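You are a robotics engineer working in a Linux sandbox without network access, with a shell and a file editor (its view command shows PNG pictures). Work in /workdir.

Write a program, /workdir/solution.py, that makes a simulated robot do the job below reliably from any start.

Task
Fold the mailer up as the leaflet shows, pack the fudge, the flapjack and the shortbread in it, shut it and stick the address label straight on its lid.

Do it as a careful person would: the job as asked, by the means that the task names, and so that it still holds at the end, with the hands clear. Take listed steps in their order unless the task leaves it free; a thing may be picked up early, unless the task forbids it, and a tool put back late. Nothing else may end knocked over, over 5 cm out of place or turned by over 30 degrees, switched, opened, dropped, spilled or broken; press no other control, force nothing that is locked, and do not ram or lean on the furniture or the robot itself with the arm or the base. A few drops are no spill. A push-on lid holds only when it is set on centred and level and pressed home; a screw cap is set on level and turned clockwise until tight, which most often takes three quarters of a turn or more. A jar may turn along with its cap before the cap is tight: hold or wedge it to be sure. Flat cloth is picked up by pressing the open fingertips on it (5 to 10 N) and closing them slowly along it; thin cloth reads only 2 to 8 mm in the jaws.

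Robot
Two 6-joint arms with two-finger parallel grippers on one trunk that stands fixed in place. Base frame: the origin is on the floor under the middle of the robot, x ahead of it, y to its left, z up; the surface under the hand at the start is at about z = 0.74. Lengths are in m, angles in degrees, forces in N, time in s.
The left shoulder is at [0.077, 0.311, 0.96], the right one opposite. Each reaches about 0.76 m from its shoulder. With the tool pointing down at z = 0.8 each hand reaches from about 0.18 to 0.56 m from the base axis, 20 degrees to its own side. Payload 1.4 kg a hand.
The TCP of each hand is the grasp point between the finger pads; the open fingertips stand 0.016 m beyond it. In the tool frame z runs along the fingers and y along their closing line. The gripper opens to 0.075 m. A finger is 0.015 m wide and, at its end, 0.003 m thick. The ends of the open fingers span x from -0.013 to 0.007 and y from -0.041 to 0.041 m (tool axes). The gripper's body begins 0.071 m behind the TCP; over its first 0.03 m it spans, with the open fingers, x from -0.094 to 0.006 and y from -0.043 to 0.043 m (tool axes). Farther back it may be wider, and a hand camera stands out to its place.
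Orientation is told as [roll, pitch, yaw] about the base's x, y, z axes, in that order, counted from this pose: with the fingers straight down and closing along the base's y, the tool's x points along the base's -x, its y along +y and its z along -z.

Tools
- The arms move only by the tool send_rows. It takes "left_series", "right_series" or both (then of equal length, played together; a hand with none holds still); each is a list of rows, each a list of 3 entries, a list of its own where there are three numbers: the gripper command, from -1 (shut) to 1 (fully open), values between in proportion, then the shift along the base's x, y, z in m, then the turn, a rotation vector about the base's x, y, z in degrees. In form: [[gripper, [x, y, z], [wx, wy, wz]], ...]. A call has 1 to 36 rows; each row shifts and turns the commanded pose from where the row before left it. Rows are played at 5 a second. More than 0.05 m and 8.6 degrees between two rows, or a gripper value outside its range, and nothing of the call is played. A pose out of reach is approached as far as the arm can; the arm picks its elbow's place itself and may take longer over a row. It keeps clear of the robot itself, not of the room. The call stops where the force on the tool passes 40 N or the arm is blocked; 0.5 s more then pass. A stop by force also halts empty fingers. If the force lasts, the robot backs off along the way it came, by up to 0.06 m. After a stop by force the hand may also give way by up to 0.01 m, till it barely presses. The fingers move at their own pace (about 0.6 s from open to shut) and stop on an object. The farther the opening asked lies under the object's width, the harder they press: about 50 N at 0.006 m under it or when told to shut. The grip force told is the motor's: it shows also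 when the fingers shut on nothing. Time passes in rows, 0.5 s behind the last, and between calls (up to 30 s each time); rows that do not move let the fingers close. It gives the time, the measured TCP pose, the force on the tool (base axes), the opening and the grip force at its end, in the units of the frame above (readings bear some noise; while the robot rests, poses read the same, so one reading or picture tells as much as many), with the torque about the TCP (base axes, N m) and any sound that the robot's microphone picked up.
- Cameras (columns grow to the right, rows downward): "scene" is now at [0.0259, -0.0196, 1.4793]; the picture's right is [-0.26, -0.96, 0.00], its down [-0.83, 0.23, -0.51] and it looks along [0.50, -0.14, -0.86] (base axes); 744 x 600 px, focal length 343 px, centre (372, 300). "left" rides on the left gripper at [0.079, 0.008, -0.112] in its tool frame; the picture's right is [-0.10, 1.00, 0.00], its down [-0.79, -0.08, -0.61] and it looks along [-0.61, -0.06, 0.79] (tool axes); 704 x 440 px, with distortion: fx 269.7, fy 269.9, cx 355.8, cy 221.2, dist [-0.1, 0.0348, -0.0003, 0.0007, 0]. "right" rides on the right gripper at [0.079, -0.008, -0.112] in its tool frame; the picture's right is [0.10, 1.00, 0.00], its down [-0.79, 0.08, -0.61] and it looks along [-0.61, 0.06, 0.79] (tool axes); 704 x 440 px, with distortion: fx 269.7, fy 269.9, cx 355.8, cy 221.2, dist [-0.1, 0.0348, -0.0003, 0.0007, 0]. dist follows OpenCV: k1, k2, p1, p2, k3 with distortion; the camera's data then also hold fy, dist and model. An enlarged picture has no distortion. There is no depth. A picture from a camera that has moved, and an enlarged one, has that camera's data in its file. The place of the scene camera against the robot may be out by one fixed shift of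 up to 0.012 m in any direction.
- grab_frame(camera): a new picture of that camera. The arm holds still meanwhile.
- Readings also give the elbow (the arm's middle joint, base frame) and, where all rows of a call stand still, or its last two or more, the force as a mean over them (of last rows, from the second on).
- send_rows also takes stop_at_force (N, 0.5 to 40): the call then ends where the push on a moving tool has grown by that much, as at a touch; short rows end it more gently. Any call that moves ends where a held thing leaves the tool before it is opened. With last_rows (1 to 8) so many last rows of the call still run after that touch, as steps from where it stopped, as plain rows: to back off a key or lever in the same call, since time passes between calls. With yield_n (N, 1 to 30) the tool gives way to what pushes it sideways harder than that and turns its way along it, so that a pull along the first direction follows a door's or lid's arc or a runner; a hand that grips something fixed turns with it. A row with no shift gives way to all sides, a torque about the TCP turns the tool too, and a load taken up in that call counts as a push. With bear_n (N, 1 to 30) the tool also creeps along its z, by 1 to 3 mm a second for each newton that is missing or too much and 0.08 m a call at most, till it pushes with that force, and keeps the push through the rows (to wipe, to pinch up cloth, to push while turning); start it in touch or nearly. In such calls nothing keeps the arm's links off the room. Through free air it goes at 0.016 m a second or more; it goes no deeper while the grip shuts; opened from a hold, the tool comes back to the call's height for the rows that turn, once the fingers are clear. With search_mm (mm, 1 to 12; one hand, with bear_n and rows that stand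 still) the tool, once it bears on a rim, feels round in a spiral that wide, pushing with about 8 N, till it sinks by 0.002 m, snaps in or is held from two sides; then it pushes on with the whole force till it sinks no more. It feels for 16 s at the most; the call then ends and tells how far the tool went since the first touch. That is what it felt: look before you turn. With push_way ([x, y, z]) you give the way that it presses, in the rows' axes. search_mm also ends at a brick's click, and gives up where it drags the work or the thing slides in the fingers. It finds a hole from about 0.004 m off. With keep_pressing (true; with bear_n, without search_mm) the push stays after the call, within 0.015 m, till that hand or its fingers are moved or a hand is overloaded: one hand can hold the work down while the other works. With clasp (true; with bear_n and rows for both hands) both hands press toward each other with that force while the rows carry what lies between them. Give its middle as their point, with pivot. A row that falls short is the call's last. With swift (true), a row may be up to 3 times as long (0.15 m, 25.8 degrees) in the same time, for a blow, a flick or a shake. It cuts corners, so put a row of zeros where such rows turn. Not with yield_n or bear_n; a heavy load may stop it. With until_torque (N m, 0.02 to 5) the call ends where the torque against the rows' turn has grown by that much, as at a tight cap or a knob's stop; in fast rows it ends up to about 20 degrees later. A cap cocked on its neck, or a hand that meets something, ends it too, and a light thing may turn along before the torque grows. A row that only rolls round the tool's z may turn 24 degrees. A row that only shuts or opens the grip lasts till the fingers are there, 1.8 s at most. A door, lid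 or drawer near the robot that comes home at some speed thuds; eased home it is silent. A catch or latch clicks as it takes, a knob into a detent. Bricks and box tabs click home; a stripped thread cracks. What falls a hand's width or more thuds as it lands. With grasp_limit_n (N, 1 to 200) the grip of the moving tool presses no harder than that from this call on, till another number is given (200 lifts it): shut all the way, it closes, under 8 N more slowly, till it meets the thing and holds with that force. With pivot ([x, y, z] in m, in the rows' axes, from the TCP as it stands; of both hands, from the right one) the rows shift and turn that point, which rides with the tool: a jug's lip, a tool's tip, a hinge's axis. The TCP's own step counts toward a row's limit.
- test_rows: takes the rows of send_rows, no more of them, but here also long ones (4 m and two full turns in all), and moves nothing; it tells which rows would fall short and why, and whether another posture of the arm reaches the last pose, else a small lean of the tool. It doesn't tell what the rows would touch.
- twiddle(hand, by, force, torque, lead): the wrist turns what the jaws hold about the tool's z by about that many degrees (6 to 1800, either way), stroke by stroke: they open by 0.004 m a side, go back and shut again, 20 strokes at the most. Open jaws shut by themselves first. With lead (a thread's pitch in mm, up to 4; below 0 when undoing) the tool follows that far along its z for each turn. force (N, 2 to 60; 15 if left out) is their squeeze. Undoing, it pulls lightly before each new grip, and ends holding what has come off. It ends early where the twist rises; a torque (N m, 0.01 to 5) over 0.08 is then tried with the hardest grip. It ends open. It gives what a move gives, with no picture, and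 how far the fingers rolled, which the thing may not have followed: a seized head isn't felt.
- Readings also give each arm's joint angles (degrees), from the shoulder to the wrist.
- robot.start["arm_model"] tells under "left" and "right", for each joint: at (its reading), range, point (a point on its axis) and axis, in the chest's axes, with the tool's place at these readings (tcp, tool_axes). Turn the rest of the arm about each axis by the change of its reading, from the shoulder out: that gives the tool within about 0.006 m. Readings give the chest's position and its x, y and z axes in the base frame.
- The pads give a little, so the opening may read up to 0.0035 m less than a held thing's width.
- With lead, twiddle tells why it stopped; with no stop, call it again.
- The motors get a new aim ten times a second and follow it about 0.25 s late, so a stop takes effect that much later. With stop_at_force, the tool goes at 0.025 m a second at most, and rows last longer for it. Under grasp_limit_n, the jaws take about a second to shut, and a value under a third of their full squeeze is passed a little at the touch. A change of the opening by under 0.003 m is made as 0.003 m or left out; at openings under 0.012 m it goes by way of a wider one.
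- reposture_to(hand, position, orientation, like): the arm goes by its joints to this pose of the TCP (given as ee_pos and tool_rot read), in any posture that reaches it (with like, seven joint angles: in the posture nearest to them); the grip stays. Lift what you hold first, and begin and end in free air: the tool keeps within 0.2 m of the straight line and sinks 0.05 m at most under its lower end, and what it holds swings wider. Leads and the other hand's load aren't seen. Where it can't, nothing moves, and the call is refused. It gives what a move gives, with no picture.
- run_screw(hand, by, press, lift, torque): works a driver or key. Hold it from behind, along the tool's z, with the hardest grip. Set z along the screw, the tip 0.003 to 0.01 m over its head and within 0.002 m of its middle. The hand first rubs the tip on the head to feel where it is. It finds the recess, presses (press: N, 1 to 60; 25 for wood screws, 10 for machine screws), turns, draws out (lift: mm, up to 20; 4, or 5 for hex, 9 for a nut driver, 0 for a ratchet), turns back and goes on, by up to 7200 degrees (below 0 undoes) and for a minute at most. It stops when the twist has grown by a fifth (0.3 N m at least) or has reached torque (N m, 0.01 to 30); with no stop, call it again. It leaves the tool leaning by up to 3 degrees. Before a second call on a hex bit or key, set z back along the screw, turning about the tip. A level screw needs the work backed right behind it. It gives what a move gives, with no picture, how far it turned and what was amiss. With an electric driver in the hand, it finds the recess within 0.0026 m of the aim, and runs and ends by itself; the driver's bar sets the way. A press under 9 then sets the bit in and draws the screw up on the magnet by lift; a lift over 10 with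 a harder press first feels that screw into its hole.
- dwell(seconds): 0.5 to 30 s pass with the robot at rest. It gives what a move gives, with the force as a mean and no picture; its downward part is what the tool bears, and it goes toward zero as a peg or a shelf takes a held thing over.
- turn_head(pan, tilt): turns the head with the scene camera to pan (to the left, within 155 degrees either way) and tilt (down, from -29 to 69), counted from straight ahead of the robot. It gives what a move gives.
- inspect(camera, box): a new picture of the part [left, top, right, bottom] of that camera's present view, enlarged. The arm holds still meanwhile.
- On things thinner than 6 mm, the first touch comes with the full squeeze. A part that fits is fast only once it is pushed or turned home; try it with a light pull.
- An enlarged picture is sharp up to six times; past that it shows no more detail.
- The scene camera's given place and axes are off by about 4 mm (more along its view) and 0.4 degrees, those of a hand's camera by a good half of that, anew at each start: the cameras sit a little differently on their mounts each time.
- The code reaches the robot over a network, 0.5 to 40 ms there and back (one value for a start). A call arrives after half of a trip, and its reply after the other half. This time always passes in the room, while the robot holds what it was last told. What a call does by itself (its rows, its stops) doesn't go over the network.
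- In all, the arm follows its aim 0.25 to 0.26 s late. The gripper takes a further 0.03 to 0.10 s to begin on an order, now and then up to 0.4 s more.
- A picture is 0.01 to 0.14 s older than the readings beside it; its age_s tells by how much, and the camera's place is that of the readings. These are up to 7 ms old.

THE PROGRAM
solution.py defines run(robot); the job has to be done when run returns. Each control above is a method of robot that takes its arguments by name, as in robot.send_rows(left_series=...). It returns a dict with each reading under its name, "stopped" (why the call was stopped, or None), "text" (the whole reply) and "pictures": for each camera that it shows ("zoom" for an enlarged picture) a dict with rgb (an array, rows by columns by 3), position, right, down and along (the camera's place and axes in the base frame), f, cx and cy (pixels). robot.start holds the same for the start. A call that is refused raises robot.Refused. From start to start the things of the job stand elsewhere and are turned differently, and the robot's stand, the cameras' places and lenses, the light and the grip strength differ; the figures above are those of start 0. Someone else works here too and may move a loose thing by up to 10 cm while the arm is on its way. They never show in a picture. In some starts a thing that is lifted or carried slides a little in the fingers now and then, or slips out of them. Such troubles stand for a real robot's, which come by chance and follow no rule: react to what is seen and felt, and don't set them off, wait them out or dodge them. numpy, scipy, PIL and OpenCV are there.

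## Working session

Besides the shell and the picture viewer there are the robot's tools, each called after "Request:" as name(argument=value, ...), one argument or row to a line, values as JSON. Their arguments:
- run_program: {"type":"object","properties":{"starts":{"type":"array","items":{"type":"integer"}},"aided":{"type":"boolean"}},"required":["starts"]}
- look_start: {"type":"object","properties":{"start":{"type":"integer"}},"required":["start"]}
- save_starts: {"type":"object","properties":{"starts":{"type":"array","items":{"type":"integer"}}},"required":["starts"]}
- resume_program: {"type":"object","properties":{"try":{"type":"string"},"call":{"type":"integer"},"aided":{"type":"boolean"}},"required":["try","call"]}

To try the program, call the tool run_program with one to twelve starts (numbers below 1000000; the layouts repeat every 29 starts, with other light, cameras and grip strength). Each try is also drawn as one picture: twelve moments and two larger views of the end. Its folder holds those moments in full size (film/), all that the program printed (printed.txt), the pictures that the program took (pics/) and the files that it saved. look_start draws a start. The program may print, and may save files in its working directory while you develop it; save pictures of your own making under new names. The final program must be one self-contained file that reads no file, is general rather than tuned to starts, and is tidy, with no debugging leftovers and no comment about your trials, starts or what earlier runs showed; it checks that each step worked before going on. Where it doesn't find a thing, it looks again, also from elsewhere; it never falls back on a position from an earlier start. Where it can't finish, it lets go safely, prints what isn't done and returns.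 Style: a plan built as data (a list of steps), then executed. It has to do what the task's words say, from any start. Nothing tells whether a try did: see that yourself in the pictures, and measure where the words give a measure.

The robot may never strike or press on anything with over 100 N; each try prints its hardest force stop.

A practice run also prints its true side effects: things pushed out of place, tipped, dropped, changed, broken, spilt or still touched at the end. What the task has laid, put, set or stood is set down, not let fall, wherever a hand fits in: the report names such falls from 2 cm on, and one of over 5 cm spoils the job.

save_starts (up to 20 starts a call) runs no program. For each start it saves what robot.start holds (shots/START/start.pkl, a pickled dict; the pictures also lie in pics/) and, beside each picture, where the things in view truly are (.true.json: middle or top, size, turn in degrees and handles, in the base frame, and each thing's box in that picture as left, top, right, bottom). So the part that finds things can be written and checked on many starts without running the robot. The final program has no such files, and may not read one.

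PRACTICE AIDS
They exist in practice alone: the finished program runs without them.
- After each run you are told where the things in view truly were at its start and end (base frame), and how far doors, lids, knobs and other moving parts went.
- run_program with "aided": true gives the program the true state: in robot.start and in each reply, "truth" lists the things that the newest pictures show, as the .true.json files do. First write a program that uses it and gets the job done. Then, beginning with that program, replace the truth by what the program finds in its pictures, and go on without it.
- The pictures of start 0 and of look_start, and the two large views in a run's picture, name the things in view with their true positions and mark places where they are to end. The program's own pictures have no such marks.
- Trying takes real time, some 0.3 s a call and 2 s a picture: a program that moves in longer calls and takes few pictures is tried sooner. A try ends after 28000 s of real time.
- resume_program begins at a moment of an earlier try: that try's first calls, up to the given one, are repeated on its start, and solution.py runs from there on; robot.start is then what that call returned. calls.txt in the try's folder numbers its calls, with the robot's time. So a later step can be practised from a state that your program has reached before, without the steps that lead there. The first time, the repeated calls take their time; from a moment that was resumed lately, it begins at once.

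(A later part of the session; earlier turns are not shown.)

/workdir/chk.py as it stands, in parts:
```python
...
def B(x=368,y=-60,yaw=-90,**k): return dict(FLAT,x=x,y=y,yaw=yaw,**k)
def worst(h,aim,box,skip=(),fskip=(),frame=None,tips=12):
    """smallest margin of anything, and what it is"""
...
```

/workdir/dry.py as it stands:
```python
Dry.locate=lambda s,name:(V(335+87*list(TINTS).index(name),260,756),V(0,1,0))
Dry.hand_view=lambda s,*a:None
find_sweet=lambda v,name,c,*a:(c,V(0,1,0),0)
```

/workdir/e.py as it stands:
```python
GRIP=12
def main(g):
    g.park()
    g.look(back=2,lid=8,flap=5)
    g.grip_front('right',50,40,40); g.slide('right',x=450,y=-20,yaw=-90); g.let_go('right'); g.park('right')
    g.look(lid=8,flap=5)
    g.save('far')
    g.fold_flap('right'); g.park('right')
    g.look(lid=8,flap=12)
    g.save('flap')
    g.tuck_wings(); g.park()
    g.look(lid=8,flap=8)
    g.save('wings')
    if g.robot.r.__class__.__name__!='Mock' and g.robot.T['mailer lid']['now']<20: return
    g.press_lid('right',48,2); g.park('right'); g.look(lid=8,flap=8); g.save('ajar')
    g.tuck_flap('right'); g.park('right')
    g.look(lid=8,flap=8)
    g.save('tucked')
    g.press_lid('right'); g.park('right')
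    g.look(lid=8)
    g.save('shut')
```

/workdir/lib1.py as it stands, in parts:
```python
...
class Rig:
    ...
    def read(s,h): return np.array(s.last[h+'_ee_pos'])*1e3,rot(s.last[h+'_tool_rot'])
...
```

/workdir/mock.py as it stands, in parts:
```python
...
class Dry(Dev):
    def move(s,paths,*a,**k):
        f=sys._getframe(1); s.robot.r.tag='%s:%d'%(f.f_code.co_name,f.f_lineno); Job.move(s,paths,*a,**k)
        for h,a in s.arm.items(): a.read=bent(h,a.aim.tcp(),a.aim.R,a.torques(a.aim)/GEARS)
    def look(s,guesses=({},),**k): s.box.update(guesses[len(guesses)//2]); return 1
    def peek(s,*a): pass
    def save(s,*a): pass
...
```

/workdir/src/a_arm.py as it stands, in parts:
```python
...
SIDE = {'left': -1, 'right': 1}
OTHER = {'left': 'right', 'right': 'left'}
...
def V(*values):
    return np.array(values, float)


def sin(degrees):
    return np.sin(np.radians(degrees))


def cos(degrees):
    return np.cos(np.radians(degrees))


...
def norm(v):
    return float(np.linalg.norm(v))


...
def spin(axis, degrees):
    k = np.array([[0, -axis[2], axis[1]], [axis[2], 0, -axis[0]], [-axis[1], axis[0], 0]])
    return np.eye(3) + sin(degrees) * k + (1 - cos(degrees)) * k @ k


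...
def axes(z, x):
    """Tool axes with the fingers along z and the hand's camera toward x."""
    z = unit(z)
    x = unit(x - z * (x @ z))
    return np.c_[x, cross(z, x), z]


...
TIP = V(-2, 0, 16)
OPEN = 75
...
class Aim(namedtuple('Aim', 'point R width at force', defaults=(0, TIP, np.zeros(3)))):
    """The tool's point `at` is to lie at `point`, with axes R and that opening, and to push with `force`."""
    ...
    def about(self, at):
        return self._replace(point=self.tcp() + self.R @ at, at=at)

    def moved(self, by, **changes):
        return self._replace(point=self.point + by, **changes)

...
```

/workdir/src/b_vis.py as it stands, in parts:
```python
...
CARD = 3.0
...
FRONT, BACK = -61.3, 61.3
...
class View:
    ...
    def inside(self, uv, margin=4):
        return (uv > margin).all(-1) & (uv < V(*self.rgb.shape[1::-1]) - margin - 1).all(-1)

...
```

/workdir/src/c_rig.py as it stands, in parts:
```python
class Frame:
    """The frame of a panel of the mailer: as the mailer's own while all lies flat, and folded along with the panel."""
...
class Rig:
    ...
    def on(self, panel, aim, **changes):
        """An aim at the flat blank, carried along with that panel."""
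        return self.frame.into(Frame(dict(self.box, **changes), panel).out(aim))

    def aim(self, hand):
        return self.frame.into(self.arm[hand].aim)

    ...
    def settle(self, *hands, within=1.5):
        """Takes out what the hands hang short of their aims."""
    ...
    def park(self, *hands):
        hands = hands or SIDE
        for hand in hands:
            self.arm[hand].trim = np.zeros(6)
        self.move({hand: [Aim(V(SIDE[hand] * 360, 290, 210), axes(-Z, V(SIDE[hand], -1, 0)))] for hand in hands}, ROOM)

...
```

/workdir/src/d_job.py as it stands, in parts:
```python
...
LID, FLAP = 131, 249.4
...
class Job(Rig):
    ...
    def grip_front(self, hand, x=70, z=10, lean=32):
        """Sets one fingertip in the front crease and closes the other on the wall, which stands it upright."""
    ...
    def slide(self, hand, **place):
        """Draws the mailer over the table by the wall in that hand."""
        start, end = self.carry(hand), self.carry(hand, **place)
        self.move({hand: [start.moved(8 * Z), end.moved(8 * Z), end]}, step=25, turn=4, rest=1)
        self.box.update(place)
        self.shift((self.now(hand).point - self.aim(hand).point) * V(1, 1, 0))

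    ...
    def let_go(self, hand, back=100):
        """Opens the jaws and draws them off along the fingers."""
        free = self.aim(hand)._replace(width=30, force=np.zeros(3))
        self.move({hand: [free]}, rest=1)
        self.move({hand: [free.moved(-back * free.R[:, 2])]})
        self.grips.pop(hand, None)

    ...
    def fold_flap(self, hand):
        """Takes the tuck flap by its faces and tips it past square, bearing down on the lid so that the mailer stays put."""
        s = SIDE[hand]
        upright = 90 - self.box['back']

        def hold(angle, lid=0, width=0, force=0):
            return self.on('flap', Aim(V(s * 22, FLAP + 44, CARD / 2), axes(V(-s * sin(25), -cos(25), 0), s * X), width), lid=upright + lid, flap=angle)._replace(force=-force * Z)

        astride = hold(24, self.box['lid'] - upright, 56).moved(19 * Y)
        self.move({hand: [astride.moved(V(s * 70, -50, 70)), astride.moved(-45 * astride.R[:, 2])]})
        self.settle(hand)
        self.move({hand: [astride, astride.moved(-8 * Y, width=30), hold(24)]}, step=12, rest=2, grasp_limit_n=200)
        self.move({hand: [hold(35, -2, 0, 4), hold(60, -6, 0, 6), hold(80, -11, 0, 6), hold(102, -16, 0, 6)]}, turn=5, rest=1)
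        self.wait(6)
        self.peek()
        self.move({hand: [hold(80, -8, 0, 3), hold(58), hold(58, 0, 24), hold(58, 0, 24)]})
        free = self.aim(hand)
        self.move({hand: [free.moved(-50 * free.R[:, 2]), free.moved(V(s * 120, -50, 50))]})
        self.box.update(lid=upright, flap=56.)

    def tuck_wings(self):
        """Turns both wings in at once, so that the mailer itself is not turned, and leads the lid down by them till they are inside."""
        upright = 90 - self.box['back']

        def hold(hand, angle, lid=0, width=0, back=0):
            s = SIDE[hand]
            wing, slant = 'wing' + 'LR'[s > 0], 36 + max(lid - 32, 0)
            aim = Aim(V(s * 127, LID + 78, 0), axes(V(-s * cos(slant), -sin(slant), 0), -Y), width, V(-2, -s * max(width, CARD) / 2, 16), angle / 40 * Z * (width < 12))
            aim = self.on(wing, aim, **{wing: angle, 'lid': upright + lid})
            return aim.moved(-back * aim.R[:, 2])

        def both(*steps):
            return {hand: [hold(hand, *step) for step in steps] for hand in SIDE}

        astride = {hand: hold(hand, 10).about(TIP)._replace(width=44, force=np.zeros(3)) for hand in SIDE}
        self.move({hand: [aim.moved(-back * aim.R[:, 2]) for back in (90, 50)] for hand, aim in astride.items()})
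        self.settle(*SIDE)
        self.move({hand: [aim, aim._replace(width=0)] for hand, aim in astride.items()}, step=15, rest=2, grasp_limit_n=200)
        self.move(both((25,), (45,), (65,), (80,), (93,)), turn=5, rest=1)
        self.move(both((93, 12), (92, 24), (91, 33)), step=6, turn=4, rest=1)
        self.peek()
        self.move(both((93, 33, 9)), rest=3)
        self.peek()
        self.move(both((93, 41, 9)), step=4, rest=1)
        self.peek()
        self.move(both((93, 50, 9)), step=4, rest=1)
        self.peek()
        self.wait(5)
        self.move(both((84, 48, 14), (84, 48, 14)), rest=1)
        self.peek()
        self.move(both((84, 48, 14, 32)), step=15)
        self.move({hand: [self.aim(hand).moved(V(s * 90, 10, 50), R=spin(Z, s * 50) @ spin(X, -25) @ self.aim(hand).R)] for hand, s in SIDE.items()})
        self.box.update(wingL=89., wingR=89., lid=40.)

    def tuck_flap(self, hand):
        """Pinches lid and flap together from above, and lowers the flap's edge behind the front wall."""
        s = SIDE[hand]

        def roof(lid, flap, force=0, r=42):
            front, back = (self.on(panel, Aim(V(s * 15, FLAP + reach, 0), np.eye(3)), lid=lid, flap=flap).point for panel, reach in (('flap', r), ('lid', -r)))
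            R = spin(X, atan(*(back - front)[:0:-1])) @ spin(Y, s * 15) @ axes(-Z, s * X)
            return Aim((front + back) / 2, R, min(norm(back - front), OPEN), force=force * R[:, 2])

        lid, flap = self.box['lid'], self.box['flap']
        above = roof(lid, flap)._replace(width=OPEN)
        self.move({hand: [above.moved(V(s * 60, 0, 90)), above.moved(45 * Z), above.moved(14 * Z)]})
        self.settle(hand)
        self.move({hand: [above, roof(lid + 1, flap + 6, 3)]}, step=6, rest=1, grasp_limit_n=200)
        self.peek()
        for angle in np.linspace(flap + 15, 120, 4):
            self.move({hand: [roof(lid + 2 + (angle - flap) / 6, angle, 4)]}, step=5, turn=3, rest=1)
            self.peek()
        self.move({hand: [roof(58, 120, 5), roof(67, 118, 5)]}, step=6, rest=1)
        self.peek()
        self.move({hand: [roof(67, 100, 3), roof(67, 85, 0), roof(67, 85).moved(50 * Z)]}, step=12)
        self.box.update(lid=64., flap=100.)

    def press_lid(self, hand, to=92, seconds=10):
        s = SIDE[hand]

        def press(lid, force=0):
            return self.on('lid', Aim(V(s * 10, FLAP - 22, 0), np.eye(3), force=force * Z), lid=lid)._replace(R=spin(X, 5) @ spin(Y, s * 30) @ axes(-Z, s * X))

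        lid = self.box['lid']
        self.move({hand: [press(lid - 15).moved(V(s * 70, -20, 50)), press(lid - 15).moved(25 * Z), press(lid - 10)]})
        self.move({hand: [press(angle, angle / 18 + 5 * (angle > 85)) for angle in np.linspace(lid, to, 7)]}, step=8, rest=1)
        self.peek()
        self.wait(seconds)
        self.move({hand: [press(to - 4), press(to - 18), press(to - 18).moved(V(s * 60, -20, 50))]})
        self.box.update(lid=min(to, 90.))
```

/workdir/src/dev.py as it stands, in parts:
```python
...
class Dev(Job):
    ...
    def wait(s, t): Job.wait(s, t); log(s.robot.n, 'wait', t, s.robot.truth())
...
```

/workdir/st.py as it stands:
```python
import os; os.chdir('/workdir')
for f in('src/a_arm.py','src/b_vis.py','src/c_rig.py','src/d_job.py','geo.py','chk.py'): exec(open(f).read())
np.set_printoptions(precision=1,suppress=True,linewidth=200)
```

```bash
cd /workdir
python3 - <<'E'
s=open('src/d_job.py').read()
a=s.index("        self.move({hand: [hold(35, -2"); b=s.index('    def tuck_wings')
s=s[:a]+'''        self.move({hand: [hold(10, 20, 0, 4), hold(-5, 45, 0, 4), hold(-12, 74, 0, 3)]}, step=15, turn=5, rest=1)
        self.wait(8)
        self.peek()
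        self.move({hand: [hold(0, 50, 0, 2), hold(20, 28, 0, 4), hold(50, 14, 0, 6), hold(82, 7, 0, 6)]}, step=15, turn=5, rest=1)
        self.wait(4)
        self.peek()
        self.move({hand: [hold(62, 14, 0, 3), hold(48, 24), hold(48, 24, 24), hold(48, 24, 24)]})
        free = self.aim(hand)
        self.move({hand: [free.moved(-35 * free.R[:, 2]), free.moved(V(s * 120, -40, 50))]})
        self.box.update(lid=upright + 24, flap=46.)

'''+s[b:]
s=s.replace("astride = hold(24, self.box['lid'] - upright, 56).moved(19 * Y)","astride = hold(16, self.box['lid'] - upright, 50).moved(12 * Y)").replace("astride.moved(-8 * Y, width=30), hold(24)]","astride.moved(-6 * Y, width=28), hold(12, 4)]")
s=s.replace("axes(V(-s * sin(25), -cos(25), 0), s * X), width), lid=upright","axes(V(-s * sin(33), -cos(33), 0), s * X), width), lid=upright")
a=s.index("        self.move(both((25,), (45,)"); b=s.index("        self.move({hand: [self.aim(hand).moved(V(s * 90, 10, 50)")
s=s[:a]+'''        self.move(both((25, 16), (45, 10), (65, 7), (80, 7), (93, 7)), turn=5, rest=1)
        self.move(both((93, 16), (92, 26), (91, 36)), step=6, turn=4, rest=1)
        self.peek()
        self.move(both((86, 36, 14), (86, 36, 14)), rest=1)
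        self.peek()
        self.move(both((86, 34, 14, 32)), step=15)
'''+s[b:]
s=s.replace("36 + max(lid - 32, 0)","39").replace("hold(hand, 10).about(TIP)","hold(hand, 5, self.box['lid'] - upright).about(TIP)")
a=s.index("    def tuck_flap"); b=s.index('    def press_lid')
s=s[:a]+'''    def tuck_flap(self, hand):
        """Pushes the flap in and leads it down behind the front wall, while the other hand stands behind the mailer."""
        s, other = SIDE[hand], OTHER[hand]
        stop = Aim(V(0, BACK + 6, 48), axes(V(s * cos(25) * cos(40), -sin(25) * cos(40), -sin(40)), -Z))

        def push(lid, flap, force=0, off=0):
            face = self.on('flap', Aim(V(0, FLAP + 42, -off - 1), np.eye(3), force=force * Z), lid=lid, flap=flap)
            return face._replace(R=spin(X, 48) @ spin(Y, s * 25) @ axes(-Z, s * X))

        lid, flap = self.box['lid'], self.box['flap']
        self.move({other: [stop.moved(V(-s * 150, 25, 90)), stop.moved(V(-s * 50, 20, 30)), stop.moved(10 * Y)],
                   hand: [push(lid, flap, 0, 60).moved(s * 100 * X), push(lid, flap, 0, 45), push(lid, flap, 0, 14)]})
        self.settle(hand, other)
        self.move({other: [stop], hand: [push(lid, flap)]}, step=6, rest=1)
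        self.peek()
        for lid, flap, force in (42, 70, 2.5), (46, 90, 4), (51, 108, 5), (57, 119, 5.5), (65, 118, 5.5):
            self.move({other: [stop._replace(force=-force * (flap - 60) / 70 * Y)], hand: [push(lid, flap, force)]}, step=5, rest=1)
            self.peek()
        self.move({other: [stop, stop.moved(V(-s * 50, 20, 30)), stop.moved(V(-s * 150, 25, 90))], hand: [push(65, 105, 0, 4), push(65, 105, 0, 30).moved(30 * Z)]}, step=15)
        self.box.update(lid=64., flap=106.)

'''+s[b:]
open('src/d_job.py','w').write(s)
s=open('e.py').read()
s=s.replace("    g.press_lid('right',48,2); g.park('right'); g.look(lid=8,flap=8); g.save('ajar')\n","").replace("g.tuck_flap('right'); g.park('right')","g.tuck_flap('right'); g.park()")
open('e.py','w').write(s)
E
./mk 048 pack2; python3 mock.py
```

```text
resume 048_start11 259
y0 None 90s
   park:616 {'l j4': 1}
   settle:585 {'l reach': -25}
   tuck_wings:1045 {'l j4': 1, 'r j4': 0}
   tuck_wings:1047 {'l j4': 0, 'r j4': 1}
   tuck_wings:1049 {'l j4': 1, 'r j4': 1}
   tuck_flap:1063 {'l j4': 0, 'l reach': -26, 'l j6': 2}
   tuck_flap:1066 {'l reach': -22}
   tuck_flap:1069 {'l reach': -15}
   tuck_flap:1071 {'l reach': -25, 'l j4': 0, 'l j6': 3}
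```

```bash
cd /workdir; cat > t8.py <<'E'
exec(open('st.py').read())
DONE={k+s:90 for k in('outer','top','inner','fear','bear') for s in'LR'}
s=1
for x0,y0 in((450,-20),(465,-60),(430,-60)):
  for tx in(-30,-60):
    o=[]
    for yaw,pit in((12,15),(12,28),(12,40),(18,15),(18,28)):
        b=B(x=x0,y=y0,back=90,front=90,lid=40,flap=60,wingL=90,wingR=90,**DONE); F=Frame(b)
        a=Aim(V(tx,BACK+6,45),axes(V(s*cos(yaw)*cos(pit),-sin(yaw)*cos(pit),-sin(pit)),Z))
        m=worst('left',a,b); 
        a2=a._replace(R=axes(a.R[:,2],-Z)); m2=worst('left',a2,b)
        o.append('%d/%d %3.0f %-9s%3.0f %-9s|'%(yaw,pit,m[0],m[1][:9],m2[0],m2[1][:9]))
    print(x0,y0,tx,*o)
E
python3 t8.py
```

```text
450 -20 -30 12/15 -25 table:f-1-21 table:cam| 12/28  -2 table:f-1  0 back:f-1 | 12/40   0 back:f+1   0 back:f-1 | 18/15 -25 table:f-1-21 table:cam| 18/28  -3 reach      0 back:f-1 |
450 -20 -60 12/15 -25 table:f-1-21 table:cam| 12/28  -2 table:f-1  0 back:f-1 | 12/40   0 back:f+1   0 back:f-1 | 18/15 -25 table:f-1-21 table:cam| 18/28  -3 reach      0 back:f-1 |
465 -60 -30 12/15 -25 table:f-1-21 table:cam| 12/28  -2 table:f-1  0 back:f-1 | 12/40   0 back:f+1   0 back:f-1 | 18/15 -25 table:f-1-21 table:cam| 18/28 -11 reach     -5 reach    |
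465 -60 -60 12/15 -25 table:f-1-21 table:cam| 12/28  -2 table:f-1  0 back:f-1 | 12/40   0 back:f+1   0 back:f-1 | 18/15 -25 table:f-1-21 table:cam| 18/28 -10 reach     -3 reach    |
430 -60 -30 12/15 -25 table:f-1-21 table:cam| 12/28  -2 table:f-1  0 back:f-1 | 12/40   0 back:f+1   0 back:f-1 | 18/15 -25 table:f-1-21 table:cam| 18/28  -2 table:f-1  0 back:f-1 |
430 -60 -60 12/15 -25 table:f-1-21 table:cam| 12/28  -2 table:f-1  0 back:f-1 | 12/40   0 back:f+1   0 back:f-1 | 18/15 -25 table:f-1-21 table:cam| 18/28  -2 table:f-1  0 back:f-1 |
```

```bash
cd /workdir; python3 - <<'E'
s=open('src/d_job.py').read()
a=s.index("    def tuck_flap"); b=s.index('    def press_lid')
s=s[:a]+'''    def tuck_flap(self, hand):
        """Pinches lid and flap together from above, and lowers the flap's edge behind the front wall."""
        s = SIDE[hand]

        def roof(lid, flap, force=0, r=44):
            front, back = (self.on(panel, Aim(V(s * 8, FLAP + reach, 0), np.eye(3)), lid=lid, flap=flap).point for panel, reach in (('flap', r), ('lid', -r)))
            R, width = spin(X, max(lid + flap / 2 - 90, -5)) @ spin(Y, s * 20) @ axes(-Z, s * X), min(norm(back - front), OPEN)
            return Aim(front, R, width if flap > 80 else OPEN, V(-2, s * (width if flap > 80 else OPEN) / 2, 18), force * R[:, 2])

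        lid, flap = self.box['lid'], self.box['flap']
        above = roof(lid, flap)
        self.move({hand: [above.moved(V(s * 90, 0, 60)), above.moved(45 * Z), above.moved(14 * Z)]})
        self.settle(hand)
        self.move({hand: [above]}, step=6, rest=1, grasp_limit_n=200)
        self.peek()
        for lid, flap, force in (40, 70, 2), (43, 85, 2.5), (46, 98, 2.5), (49, 110, 2.5), (53, 122, 2.5), (60, 122, 2.5), (66, 120, 2.5):
            self.move({hand: [roof(lid, flap, force)]}, step=5, turn=4, rest=1)
            self.peek()
        self.move({hand: [roof(66, 120, 2).about(TIP)._replace(width=OPEN), roof(66, 120).about(TIP).moved(50 * Z, width=OPEN)]}, step=12)
        self.box.update(lid=64., flap=106.)

'''+s[b:]
open('src/d_job.py','w').write(s)
E
./mk 048 pack2; python3 mock.py
```

```text
resume 048_start11 259
y0 None 88s
   tuck_wings:1045 {'l j4': 1, 'r j4': 0}
   tuck_wings:1047 {'l j4': 0, 'r j4': 1}
   tuck_wings:1049 {'l j4': 1, 'r j4': 1}
```

Request:
resume_program(
  try="048_start11",
  call=259,
  aided=true,
)

```text
start 11: the program ran to its end; ended at 527 s after 68 calls; force stops 0; side effects: none; picture: runs/053_start11/film.png
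truly, at the start (base frame, m): mailer middle [0.342, -0.106, 0.741], turned -85.0 degrees; fudge middle [0.335, 0.254, 0.756], turned -86.0 degrees; mailer inside top [0.346, -0.106, 0.743], turned -85.0 degrees; flapjack middle [0.422, 0.264, 0.756], turned -83.0 degrees; shortbread middle [0.508, 0.275, 0.756], turned -80.0 degrees; address label middle [0.362, -0.491, 0.815], turned -59.0 degrees; orange t-shirt middle [0.321, 0.461, 0.751], its own corners (two of the hem, then the upper outer ends) [[0.44, 0.485, 0.753], [0.438, 0.42, 0.749], [0.352, 0.391, 0.749], [0.353, 0.534, 0.751]], the middle of its top edge [0.446, 0.464, 0.748], 27% lying open; mailer front wall middle [0.246, -0.114, 0.741], turned to 0.0 degrees (shut 90.0, open 0.0); mailer right front ear middle [0.257, -0.236, 0.741], turned to -0.0 degrees (shut 90.0, open 0.0); mailer right outer wall middle [0.352, -0.239, 0.741], turned to 0.0 degrees (shut 90.0, open 0.0); mailer right wall top middle [0.355, -0.277, 0.741], turned to 0.0 degrees (shut 90.0, open 0.0); mailer back wall middle [0.438, -0.099, 0.741], turned to -0.0 degrees (shut 90.0, open 0.0); mailer right back ear middle [0.446, -0.221, 0.741], turned to 0.0 degrees (shut 90.0, open 0.0); mailer right inner wall middle [0.358, -0.314, 0.741], turned to 0.0 degrees (shut 90.0, open 0.0); mailer left front ear middle [0.237, 0.008, 0.741], turned to -0.0 degrees (shut 90.0, open 0.0); mailer left outer wall middle [0.331, 0.026, 0.741], turned to 0.0 degrees (shut 90.0, open 0.0)
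truly, at the end (base frame, m): mailer middle [0.514, -0.01, 0.742], turned -89.0 degrees; fudge middle [0.518, 0.042, 0.751], turned -6.0 degrees; mailer inside top [0.518, -0.01, 0.743], turned -89.0 degrees; flapjack middle [0.524, -0.07, 0.751], turned 6.0 degrees; shortbread middle [0.518, -0.014, 0.751], turned -1.0 degrees; address label middle [0.362, -0.491, 0.815], turned -59.0 degrees; orange t-shirt middle [0.321, 0.461, 0.751], its own corners (two of the hem, then the upper outer ends) [[0.44, 0.485, 0.753], [0.438, 0.42, 0.749], [0.352, 0.391, 0.749], [0.353, 0.534, 0.751]], the middle of its top edge [0.446, 0.464, 0.748], 27% lying open; label feeder middle [0.394, -0.471, 0.777], turned -59.0 degrees; home bakes board middle [0.422, 0.264, 0.744], turned -83.0 degrees; mailer right lid wing middle [0.535, -0.122, 0.855], turned to -1.3 degrees (shut 90.0, open 0.0); mailer left lid wing middle [0.532, 0.103, 0.855], turned to -1.3 degrees (shut 90.0, open 0.0); mailer right wall top middle [0.515, -0.105, 0.81], turned to 94.9 degrees (shut 90.0, open 0.0); mailer right outer wall middle [0.515, -0.108, 0.776], turned to 89.7 degrees (shut 90.0, open 0.0); mailer left wall top middle [0.513, 0.085, 0.81], turned to 94.8 degrees (shut 90.0, open 0.0); mailer right inner wall middle [0.515, -0.102, 0.776], turned to 85.5 degrees (shut 90.0, open 0.0); mailer tuck flap middle [0.469, -0.01, 0.918], turned to 7.0 degrees (shut 90.0, open 0.0)
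truly, parts that move: mailer front wall turns from 90 (shut) to 0 (open) degrees: 0 at the start, 0 to 91.1 on the way, 90.2 at the end; mailer right front ear turns from 90 (shut) to 0 (open) degrees: -0 at the start, -0 to 89.6 on the way, 89.6 at the end; mailer right outer wall turns from 90 (shut) to 0 (open) degrees: 0 at the start, 0 to 89.7 on the way, 89.7 at the end; mailer right wall top turns from 90 (shut) to 0 (open) degrees: 0 at the start, 0 to 94.9 on the way, 94.9 at the end; mailer back wall turns from 90 (shut) to 0 (open) degrees: -0 at the start, -0 to 90.6 on the way, 90.5 at the end; mailer right back ear turns from 90 (shut) to 0 (open) degrees: 0 at the start, 0 to 0 on the way, 0 at the end; mailer right inner wall turns from 90 (shut) to 0 (open) degrees: 0 at the start, 0 to 87 on the way, 85.5 at the end; mailer left front ear turns from 90 (shut) to 0 (open) degrees: -0 at the start, -0 to 89.6 on the way, 89.6 at the end
```

```bash
cd /workdir; ./lg2 200 230 | sed -n '/saved far/,$p' | grep -v -E 'settle|zoom M'
```

```text
== saved far at call 269 425s
270 428s fold_flap:1012 r [-0.8 -1.5 -0.5][0.2 0.5 0.3] F[6 -13 -6] w49.9/0 M(448 -11 0|-89 t0) 
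274 433s fold_flap:1014 r [1.5 0.3 -1.7][-0.2 -0.2 0.1] F[-1 4 2] w2.1/53 M(455 -11 0|-89 t0) flap=7 lid=8 
275 436s fold_flap:1015 r [-0.4 7.5 10.4][1.9 0.7 -1. ] F[-1 2 7] w2.1/53 M(455 -10 0|-89 t0) flap=-4 lid=67 topR=94 wingR=-11 innerR=86 wingL=-13 
276 wait 8 M(455 -10 0|-89 t0) flap=-4 lid=67 topR=94 wingR=-11 innerR=86 wingL=-13 
278 449s fold_flap:1018 r [-0.6 -10. -42.2][-8.3 -2.7 1.6] F[0 -2 2] w2.1/53 M(524 -5 5|-86 t3) flap=18 lid=61 topR=94 wingR=-6 innerR=86 wingL=-7 
279 wait 4 M(524 -5 5|-86 t3) flap=18 lid=61 topR=94 wingR=-6 innerR=86 wingL=-7 
281 455s fold_flap:1021 r [0.5 2.7 -3.8][-0.8 -0.1 -0.1] F[-2 2 -1] w24.2/0 M(514 -11 0|-89 t0) flap=7 lid=40 innerR=86 
282 457s fold_flap:1023 r [-1.1 2.5 0.1][-0.1 -0.2 -0.4] F[-7 5 0] w24.2/0 M(514 -11 0|-89 t0) flap=7 lid=40 innerR=86 
 fit (424.4 -17.0|-89.6) lid=9 flap=57 q0.35 
== saved flap at call 284 461s
285 464s tuck_wings:1041 l [1.9 -0.7 -0.3][-0.5 0.2 -0.5] F[-1 3 2] w43.7/0 r [0.1 -0.5 2.9][0.4 0.5 0.1] F[-1 -2 -1] w43.9/0 M(514 -11 0|-89 t0) flap=7 innerR=86 lid=40
289 470s tuck_wings:1043 l [0.6 1.8 4.5][0.4 -0.2 -0.1] F[0 -2 0] w0.0/39 r [0.2 2.4 -0.6][0.2 -0.3 -0.3] F[0 0 0] w0.0/41 M(514 -11 0|-89 t0) innerR=86 flap=7 lid=40
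290 475s tuck_wings:1044 l [14.7 -0.2 6.3][0.7 -4.4 -2.2] F[2 2 0] w0.0/39 r [-15.4 1. 4.9][0.8 2.7 1.6] F[2 -2 0] w0.0/40 M(514 -11 0|-89 t0) flap=7 lid=40 innerR=86 
291 477s tuck_wings:1045 l [13.3 1. 7.4][-2.1 0.5 -3.7] F[1 0 1] w0.0/38 r [-14.7 0.1 5.3][-4.6 -3.7 2.7] F[0 1 2] w0.0/41 M(514 -11 0|-89 t0) flap=7 innerR=86 
293 478s tuck_wings:1047 l [0.9 0. 1.7][-3.3 3.5 -0.5] F[1 1 -2] w14.0/0 r [-0.7 -1.1 -0.1][-5.3 -5.3 -0.6] F[-1 0 0] w14.0/0 M(514 -11 0|-89 t0) flap=7 innerR=86 
295 480s tuck_wings:1049 l [1.3 1. 0.8][-1.9 2. -0.7] F[1 2 -7] w14.0/0 r [-1.3 0.4 -0.5][-4. -5.6 -0.1] F[-1 4 -4] w14.0/0 M(514 -11 0|-89 t0) flap=7 innerR=86 
296 482s tuck_wings:1050 l [3. -1. -0.][0.4 -0.5 -0.1] F[1 -7 -1] w14.0/0 r [-0.2 1.1 -3.1][0. -0. -0.3] F[-4 -5 -1] w14.0/0 M(514 -11 0|-89 t0) flap=7 innerR=86 
 fit (423.0 -16.8|-90.1) lid=38 flap=55 wingR=89 wingL=89 q0.32 flap~3.8
== saved wings at call 298 485s
299 488s tuck_flap:1064 r [-0.8 -0.5 2.3][0.1 0.7 0.1] F[-4 7 2] w74.9/0 M(514 -10 0|-89 t0) flap=7 lid=49 innerR=86 
302 491s tuck_flap:1066 r [-0.2 0.1 0.6][-0. 0.1 -0. ] F[-1 2 3] w74.9/0 M(514 -10 0|-89 t0) flap=7 lid=53 wingL=-2 innerR=86 
304 493s tuck_flap:1069 r [-1.5 -0.4 -0.8][-0.1 -0.1 0.1] F[-1 5 4] w74.9/0 M(515 -10 0|-89 t0) flap=7 lid=59 topR=94 wingR=-5 innerR=86 wingL=-6 
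306 495s tuck_flap:1069 r [-1.9 -0.8 -4. ][-0.4 -0.2 0. ] F[-1 3 1] w66.3/0 M(514 -10 0|-90 t0) flap=8 lid=67 topR=94 wingR=-10 innerR=86 topL=94 wingL=-11 innerL=86
308 496s tuck_flap:1069 r [-2.2 1.1 -3.4][-0.3 -0.3 -0.1] F[0 3 2] w59.5/0 M(514 -10 0|-90 t0) flap=8 lid=68 topR=94 wingR=-10 innerR=86 topL=94 wingL=-11
310 498s tuck_flap:1069 r [-2.1 3.2 -2.1][-0.1 -0.2 -0.1] F[-1 2 2] w52.8/0 M(514 -10 0|-90 t0) flap=8 lid=69 topR=95 wingR=-11 innerR=86 topL=94 wingL=-11
312 499s tuck_flap:1069 r [-1.7 6.4 -0.1][0.8 0.2 -0.5] F[-1 -1 -2] w45.8/0 M(514 -10 0|-90 t0) flap=8 lid=69 topR=95 wingR=-11 innerR=86 topL=95 wingL=-11
314 500s tuck_flap:1069 r [-3.3 9.4 3.1][1.2 0.6 -0.7] F[-1 2 2] w45.8/0 M(514 -10 1|-90 t0) flap=8 lid=71 topR=95 wingR=-12 innerR=86 topL=95 innerL=85 wingL=-12
316 502s tuck_flap:1069 r [-3.6 11.6 7.2][2.2 0.8 -1.2] F[0 2 0] w46.0/1 M(514 -10 1|-90 t1) flap=8 lid=72 topR=95 wingR=-13 innerR=85 topL=95 innerL=85 wingL=-13
318 503s tuck_flap:1071 r [1.7 2.5 -3.1][0.3 -0.9 -0.5] F[1 0 -3] w74.9/0 M(514 -10 1|-90 t0) flap=8 lid=55 topR=95 innerR=85 topL=95 innerL=84
 fit (422.9 -15.4|-90.1) lid=67 flap=106 wingR=89 wingL=89 q0.47 
== saved tucked at call 320 506s
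321 510s press_lid:1081 r [-0.8 -1.2 4.4][-0.1 0.6 0.2] F[5 -5 2] w0.0/37 M(514 -10 1|-89 t0) flap=7 lid=42 topR=95 innerR=86 topL=95 innerL=85
322 512s press_lid:1082 r [20.9 -21.7 -30.1][-5. -4.9 -0.8] F[1 -1 1] w0.0/37 M(514 -10 1|-89 t0) innerR=86 topR=95 flap=7 lid=42 innerL=85 topL=95 
324 wait 10 M(514 -10 1|-89 t0) innerR=86 topR=95 flap=7 lid=42 innerL=85 topL=95
325 524s press_lid:1085 r [-2.7 1.3 -4.1][-0.3 -0. 0.1] F[-3 6 1] w0.0/38 M(514 -10 1|-89 t0) flap=7 topR=95 lid=42 innerR=86 topL=95
 fit (423.0 -16.1|-90.5) lid=96 flap=106 wingR=89 wingL=89 q0.38 
== saved shut at call 327 527s
309_zoom 311_zoom 319_zoom 328_zoom 331_zoom 336_zoom 344_zoom 346_zoom 351_zoom 356_zoom 358_zoom 360_zoom 362_zoom 364_zoom 366_zoom 368_zoom 370_zoom 373_zoom 377_zoom 381_zoom 
```

```bash
cd /workdir
python3 - <<'E'
s=open('src/d_job.py').read()
a=s.index("        self.move({hand: [hold(10, 20, 0, 4)"); b=s.index('    def tuck_wings')
s=s[:a]+'''        self.move({hand: [hold(35, 0, 0, 3), hold(60, -3, 0, 5), hold(80, -6, 0, 5), hold(98, -10, 0, 5)]}, turn=5, rest=1)
        self.wait(6)
        self.move({hand: [hold(78, -4, 0, 3), hold(56), hold(56, 0, 24), hold(56, 0, 24)]})
        free = self.aim(hand)
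        self.move({hand: [free.moved(-35 * free.R[:, 2]), free.moved(V(s * 120, -40, 50))]})
        self.box.update(lid=upright + 2, flap=53.)

'''+s[b:]
a=s.index("    def tuck_wings"); b=s.index('    def tuck_flap')
s=s[:a]+'''    def wing_grip(self, hand, angle, lid=0, width=0):
        s = SIDE[hand]
        wing = 'wing' + 'LR'[s > 0]
        aim = Aim(V(s * 127, LID + 78, CARD / 2), axes(V(-s * cos(37), -sin(37), 0), -Y), width, force=angle / 60 * Z * (width == 0))
        return self.on(wing, aim, **{wing: angle, 'lid': 90 - self.box['back'] + lid})

    def tuck_wings(self):
        """Turns both wings in at once, so that the mailer itself is not turned, and leads the lid down by them till they are inside."""
        def both(*steps):
            return {hand: [self.wing_grip(hand, *step) for step in steps] for hand in SIDE}

        astride = both((8, self.box['lid'] + self.box['back'] - 90, 44))
        self.move({hand: [aim.moved(-back * aim.R[:, 2]) for back in (90, 50)] for hand, (aim,) in astride.items()})
        self.settle(*SIDE)
        self.move({hand: [aim, aim._replace(width=0)] for hand, (aim,) in astride.items()}, step=15, rest=2, grasp_limit_n=200)
        self.move(both((25,), (45,), (65,), (80,), (93,)), turn=5, rest=1)
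        self.move(both((93, 12), (92, 24), (91, 36)), step=6, turn=4, rest=1)
        self.box.update(wingL=89., wingR=89., lid=33.)

    def leave_wing(self, hand):
        s, free = SIDE[hand], self.aim(hand)._replace(width=13, force=np.zeros(3))
        clear = free.moved(-34 * free.R[:, 2] + s * 3 * X)
        self.move({hand: [free]}, rest=2)
        self.move({hand: [clear]}, step=15)
        self.move({hand: [clear.moved(V(s * 90, 10, 60), R=spin(Z, s * 45) @ spin(X, -30) @ clear.R)]})

'''+s[b:]
s=s.replace('''        above = roof(lid, flap)
        self.move({hand: [above.moved(V(s * 90, 0, 60)), above.moved(45 * Z), above.moved(14 * Z)]})
        self.settle(hand)
        self.move({hand: [above]}, step=6, rest=1, grasp_limit_n=200)
        self.peek()
        for lid, flap, force in (40, 70, 2), (43, 85, 2.5), (46, 98, 2.5), (49, 110, 2.5), (53, 122, 2.5), (60, 122, 2.5), (66, 120, 2.5):''','''        above = roof(lid, flap)
        self.leave_wing(hand)
        self.peek()
        self.move({hand: [above.moved(V(s * 150, 0, 50)), above.moved(45 * Z), above.moved(14 * Z)]})
        self.settle(hand)
        self.move({hand: [above, roof(lid, flap + 8, 1)]}, step=6, rest=1)
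        self.peek()
        self.leave_wing(OTHER[hand])
        self.peek()
        for lid, flap, force in (37, 72, 2), (41, 86, 2.5), (45, 98, 2.5), (49, 110, 2.5), (53, 122, 2.5), (60, 122, 2.5), (66, 120, 2.5):''')
open('src/d_job.py','w').write(s)
E
cat > e.py <<'E'
GRIP=12
def main(g):
    g.park()
    g.look(back=2,lid=8,flap=5)
    g.grip_front('right',50,40,40); g.slide('right',x=450,y=-20,yaw=-90); g.let_go('right'); g.park('right')
    g.look(lid=8,flap=5)
    g.save('far')
    g.fold_flap('right'); g.park('right')
    g.look(lid=8,flap=12)
    g.save('flap')
    g.tuck_wings()
    g.save('wings')
    g.tuck_flap('right'); g.park()
    g.look(lid=8,flap=8)
    g.save('tucked')
    if g.robot.r.__class__.__name__!='Mock' and g.robot.T['mailer tuck flap']['now']<90: return
    g.press_lid('right'); g.park('right')
    g.look(lid=8)
    g.save('shut')
E
./mk 048 pack2; python3 mock.py
```

```text
resume 048_start11 259
y0 None 87s
   fold_flap:1015 {'r j4': 1}
   tuck_wings:1038 {'r j4': 3, 'l j4': 2}
   leave_wing:1044 {'l j4': 3}
   leave_wing:1045 {'r j4': -1, 'l j4': 0}
   leave_wing:1046 {'r j4': 2, 'l j4': 1}
   tuck_flap:1061 {'r reach': 9, 'r j4': 3}
```

Request:
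resume_program(
  try="048_start11",
  call=259,
  aided=true,
)

```text
start 11: the program ran to its end; ended at 495 s after 55 calls; force stops 0; side effects: none; picture: runs/054_start11/film.png
truly, at the start (base frame, m): mailer middle [0.342, -0.106, 0.741], turned -85.0 degrees; fudge middle [0.335, 0.254, 0.756], turned -86.0 degrees; mailer inside top [0.346, -0.106, 0.743], turned -85.0 degrees; flapjack middle [0.422, 0.264, 0.756], turned -83.0 degrees; shortbread middle [0.508, 0.275, 0.756], turned -80.0 degrees; address label middle [0.362, -0.491, 0.815], turned -59.0 degrees; orange t-shirt middle [0.321, 0.461, 0.751], its own corners (two of the hem, then the upper outer ends) [[0.44, 0.485, 0.753], [0.438, 0.42, 0.749], [0.352, 0.391, 0.749], [0.353, 0.534, 0.751]], the middle of its top edge [0.446, 0.464, 0.748], 27% lying open; mailer front wall middle [0.246, -0.114, 0.741], turned to 0.0 degrees (shut 90.0, open 0.0); mailer right front ear middle [0.257, -0.236, 0.741], turned to -0.0 degrees (shut 90.0, open 0.0); mailer right outer wall middle [0.352, -0.239, 0.741], turned to 0.0 degrees (shut 90.0, open 0.0); mailer right wall top middle [0.355, -0.277, 0.741], turned to 0.0 degrees (shut 90.0, open 0.0); mailer back wall middle [0.438, -0.099, 0.741], turned to -0.0 degrees (shut 90.0, open 0.0); mailer right back ear middle [0.446, -0.221, 0.741], turned to 0.0 degrees (shut 90.0, open 0.0); mailer right inner wall middle [0.358, -0.314, 0.741], turned to 0.0 degrees (shut 90.0, open 0.0); mailer left front ear middle [0.237, 0.008, 0.741], turned to -0.0 degrees (shut 90.0, open 0.0); mailer left outer wall middle [0.331, 0.026, 0.741], turned to 0.0 degrees (shut 90.0, open 0.0)
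truly, at the end (base frame, m): flapjack middle [0.497, -0.072, 0.751], turned 8.0 degrees; shortbread middle [0.489, -0.016, 0.751], turned 2.0 degrees; address label middle [0.362, -0.491, 0.815], turned -59.0 degrees; orange t-shirt middle [0.321, 0.461, 0.751], its own corners (two of the hem, then the upper outer ends) [[0.44, 0.485, 0.753], [0.438, 0.42, 0.749], [0.352, 0.391, 0.749], [0.353, 0.534, 0.751]], the middle of its top edge [0.446, 0.464, 0.748], 27% lying open; label feeder middle [0.394, -0.471, 0.777], turned -59.0 degrees; home bakes board middle [0.422, 0.264, 0.744], turned -83.0 degrees; mailer right lid wing middle [0.486, -0.098, 0.821], turned to 88.4 degrees (shut 90.0, open 0.0); mailer right wall top middle [0.491, -0.106, 0.81], turned to 92.3 degrees (shut 90.0, open 0.0); mailer left lid wing middle [0.477, 0.077, 0.821], turned to 88.4 degrees (shut 90.0, open 0.0); mailer left wall top middle [0.481, 0.085, 0.811], turned to 89.9 degrees (shut 90.0, open 0.0); mailer right outer wall middle [0.491, -0.109, 0.776], turned to 89.6 degrees (shut 90.0, open 0.0); mailer right inner wall middle [0.491, -0.102, 0.776], turned to 87.1 degrees (shut 90.0, open 0.0); mailer left outer wall middle [0.481, 0.088, 0.776], turned to 89.6 degrees (shut 90.0, open 0.0); mailer tuck flap middle [0.416, -0.014, 0.863], turned to 54.4 degrees (shut 90.0, open 0.0); mailer left inner wall middle [0.481, 0.081, 0.777], turned to 89.5 degrees (shut 90.0, open 0.0); mailer front wall middle [0.425, -0.014, 0.776], turned to 90.3 degrees (shut 90.0, open 0.0)
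truly, parts that move: mailer front wall turns from 90 (shut) to 0 (open) degrees: 0 at the start, 0 to 91.1 on the way, 90.3 at the end; mailer right front ear turns from 90 (shut) to 0 (open) degrees: -0 at the start, -0 to -0 on the way, -0 at the end; mailer right outer wall turns from 90 (shut) to 0 (open) degrees: 0 at the start, 0 to 89.6 on the way, 89.6 at the end; mailer right wall top turns from 90 (shut) to 0 (open) degrees: 0 at the start, 0 to 92.7 on the way, 92.3 at the end; mailer back wall turns from 90 (shut) to 0 (open) degrees: -0 at the start, -0 to 91.1 on the way, 91.1 at the end; mailer right back ear turns from 90 (shut) to 0 (open) degrees: 0 at the start, 0 to 0 on the way, 0 at the end; mailer right inner wall turns from 90 (shut) to 0 (open) degrees: 0 at the start, 0 to 87.1 on the way, 87.1 at the end; mailer left front ear turns from 90 (shut) to 0 (open) degrees: -0 at the start, -0 to 89.6 on the way, 89.6 at the end
```

```bash
cd /workdir; ./lg2 200 230 | sed -n '/saved far/,$p' | grep -v -E 'settle|zoom M'
```

```text
== saved far at call 269 425s
270 428s fold_flap:1012 r [-0.5 -1. 0.2][0. 0.6 0.2] F[6 -12 -6] w49.9/0 M(447 -11 0|-89 t0) 
272 431s fold_flap:1014 r [-0.7 1.4 -1.4][-0.7 0.2 0.3] F[0 4 1] w2.1/53 M(453 -12 1|-89 t0) flap=7 lid=7 
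273 435s fold_flap:1015 r [0.7 -0.2 4.6][0.9 0.9 -0.3] F[1 0 7] w2.1/53 M(454 -11 4|-89 t3) flap=92 
274 wait 6 M(455 -11 3|-89 t2) flap=92 
275 444s fold_flap:1017 r [-0.2 0.3 -4.4][-0.3 -0.6 -0.4] F[-1 -1 -2] w23.9/0 M(454 -10 0|-90 t0) flap=53 
276 446s fold_flap:1019 r [-1.4 1.1 3. ][0. 0.2 -0.4] F[-3 2 0] w23.9/0 M(454 -10 0|-90 t0) flap=53 
 fit (446.0 -15.0|-89.8) lid=2 flap=52 q0.73 
== saved flap at call 278 449s
279 452s tuck_wings:1034 l [2.4 -0.8 0.5][-0.5 0.1 -0.4] F[0 -5 0] w43.7/0 r [0.8 0.2 2.3][0.7 0.4 -0.2] F[-3 -8 -1] w43.9/0 M(454 -10 0|-90 t0) flap=53 
282 456s tuck_wings:1036 l [0.7 0.9 0.3][-0. -0. -0.1] F[-1 -2 0] w2.1/53 r [-0.8 -0. 1.8][0.3 0.3 0.2] F[1 -2 1] w2.1/53 M(453 -9 1|-90 t0) wingL=8 wingR=7 flap=53 
283 461s tuck_wings:1037 l [-2.4 0.5 1.2][0.6 -0.8 -1.1] F[-4 -3 1] w2.1/53 r [-1.1 2.4 2. ][0.8 0.3 -0.3] F[4 0 0] w2.1/53 M(455 -12 1|-88 t0) wingL=90 wingR=95 flap=49 
284 464s tuck_wings:1038 l [-3.5 3.9 8.8][-3.6 1.1 0.4] F[-3 2 2] w2.1/54 r [-3.3 4.8 8.9][-3.7 -0.6 -1. ] F[4 1 2] w2.3/53 M(460 -8 1|-89 t0) wingL=90 wingR=93 flap=48 lid=31
== saved wings at call 284 464s
285 465s leave_wing:1044 r [1.6 2.3 1.6][-5. -5.4 -1.1] F[1 1 2] w13.5/0 M(460 -10 1|-88 t0) wingL=88 wingR=86 lid=31 flap=48
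286 466s leave_wing:1045 r [-2.2 1.2 -2.4][-7.5 -9.7 0.1] F[-1 2 -1] w13.3/0 M(461 -13 0|-87 t0) wingL=87 wingR=86 lid=31 flap=48
287 469s leave_wing:1046 r [-2. 0.7 -0. ][-0.2 0. 0.1] F[-2 -5 -1] w13.3/0 M(460 -15 1|-87 t0) wingL=86 lid=31 flap=48 wingR=86 
289 472s tuck_flap:1061 r [-0. -3.5 -0.8][-0.3 0.1 0.3] F[-5 9 2] w74.9/0 M(460 -15 1|-87 t0) flap=48 wingL=86 lid=31 wingR=86 
292 476s tuck_flap:1063 r [-1.5 0.2 5.7][-0.2 -0.1 -0.2] F[-3 7 7] w74.9/0 M(460 -15 0|-87 t0) flap=54 wingL=86 lid=31 wingR=86 
294 477s leave_wing:1044 l [-1.7 0.1 4.2][-4.2 3.5 -0.5] F[-2 -1 3] w13.0/0 M(460 -16 0|-87 t0) flap=56 wingL=86 lid=31 wingR=86 
295 478s leave_wing:1045 l [-3.1 0.2 -2.7][-5.5 6.9 -0.7] F[0 2 -3] w13.0/0 M(460 -16 0|-87 t0) flap=58 wingL=86 lid=30 wingR=86 
296 480s leave_wing:1046 l [1.5 -1.2 -4.9][-0.1 -0.6 -0.4] F[-1 -5 -2] w13.0/0 M(460 -16 0|-87 t0) flap=59 lid=30 wingR=86 wingL=86 
298 482s tuck_flap:1068 r [-1.8 3.9 2.5][0.1 0.1 -0.2] F[-4 10 5] w74.9/0 M(460 -16 0|-87 t0) flap=76 lid=32 wingR=86 wingL=87 
300 484s tuck_flap:1068 r [-2.3 3. 6.1][0.3 0.2 -0.2] F[-5 9 6] w66.3/1 M(460 -16 0|-87 t0) flap=82 lid=37 wingR=88 wingL=88 
302 485s tuck_flap:1068 r [-2.2 -1.4 4.1][-0.9 -0.1 -0.1] F[2 0 4] w60.1/1 M(460 -16 0|-87 t0) flap=87 lid=45 wingR=88 wingL=88 
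304 486s tuck_flap:1068 r [-1. -5.4 0.3][-2.3 -0.6 0.1] F[1 1 4] w52.0/2 M(460 -16 0|-87 t0) flap=94 lid=53 wingR=88 wingL=88 
306 488s tuck_flap:1068 r [-5. 0.1 0.1][-1.3 0. -0.2] F[0 0 2] w44.2/0 M(475 -12 0|-87 t0) flap=92 lid=60 wingR=88 wingL=88 
308 489s tuck_flap:1068 r [-6. 1. -0.][-1.1 0.3 -0.1] F[-2 1 1] w44.2/1 M(480 -12 0|-88 t0) flap=87 lid=67 wingR=89 wingL=89 
310 490s tuck_flap:1068 r [-6.8 4. 1.5][-0.4 0.4 0. ] F[1 0 2] w47.3/0 M(486 -11 0|-87 t0) flap=80 lid=70 wingR=89 wingL=89 
312 492s tuck_flap:1070 r [-4.1 1.9 -2. ][-0.5 -0.3 -0.1] F[0 0 -2] w74.9/0 M(486 -11 0|-87 t0) flap=57 lid=57 wingR=88 wingL=88 
 fit (461.9 -17.2|-89.0) lid=93 flap=106 wingR=89 wingL=89 q0.48 flap~7.9
== saved tucked at call 314 495s
309_zoom 311_zoom 319_zoom 329_zoom 340_zoom 345_zoom 349_zoom 351_zoom 353_zoom 355_zoom 358_zoom 360_zoom 362_zoom 364_zoom 367_zoom 
```

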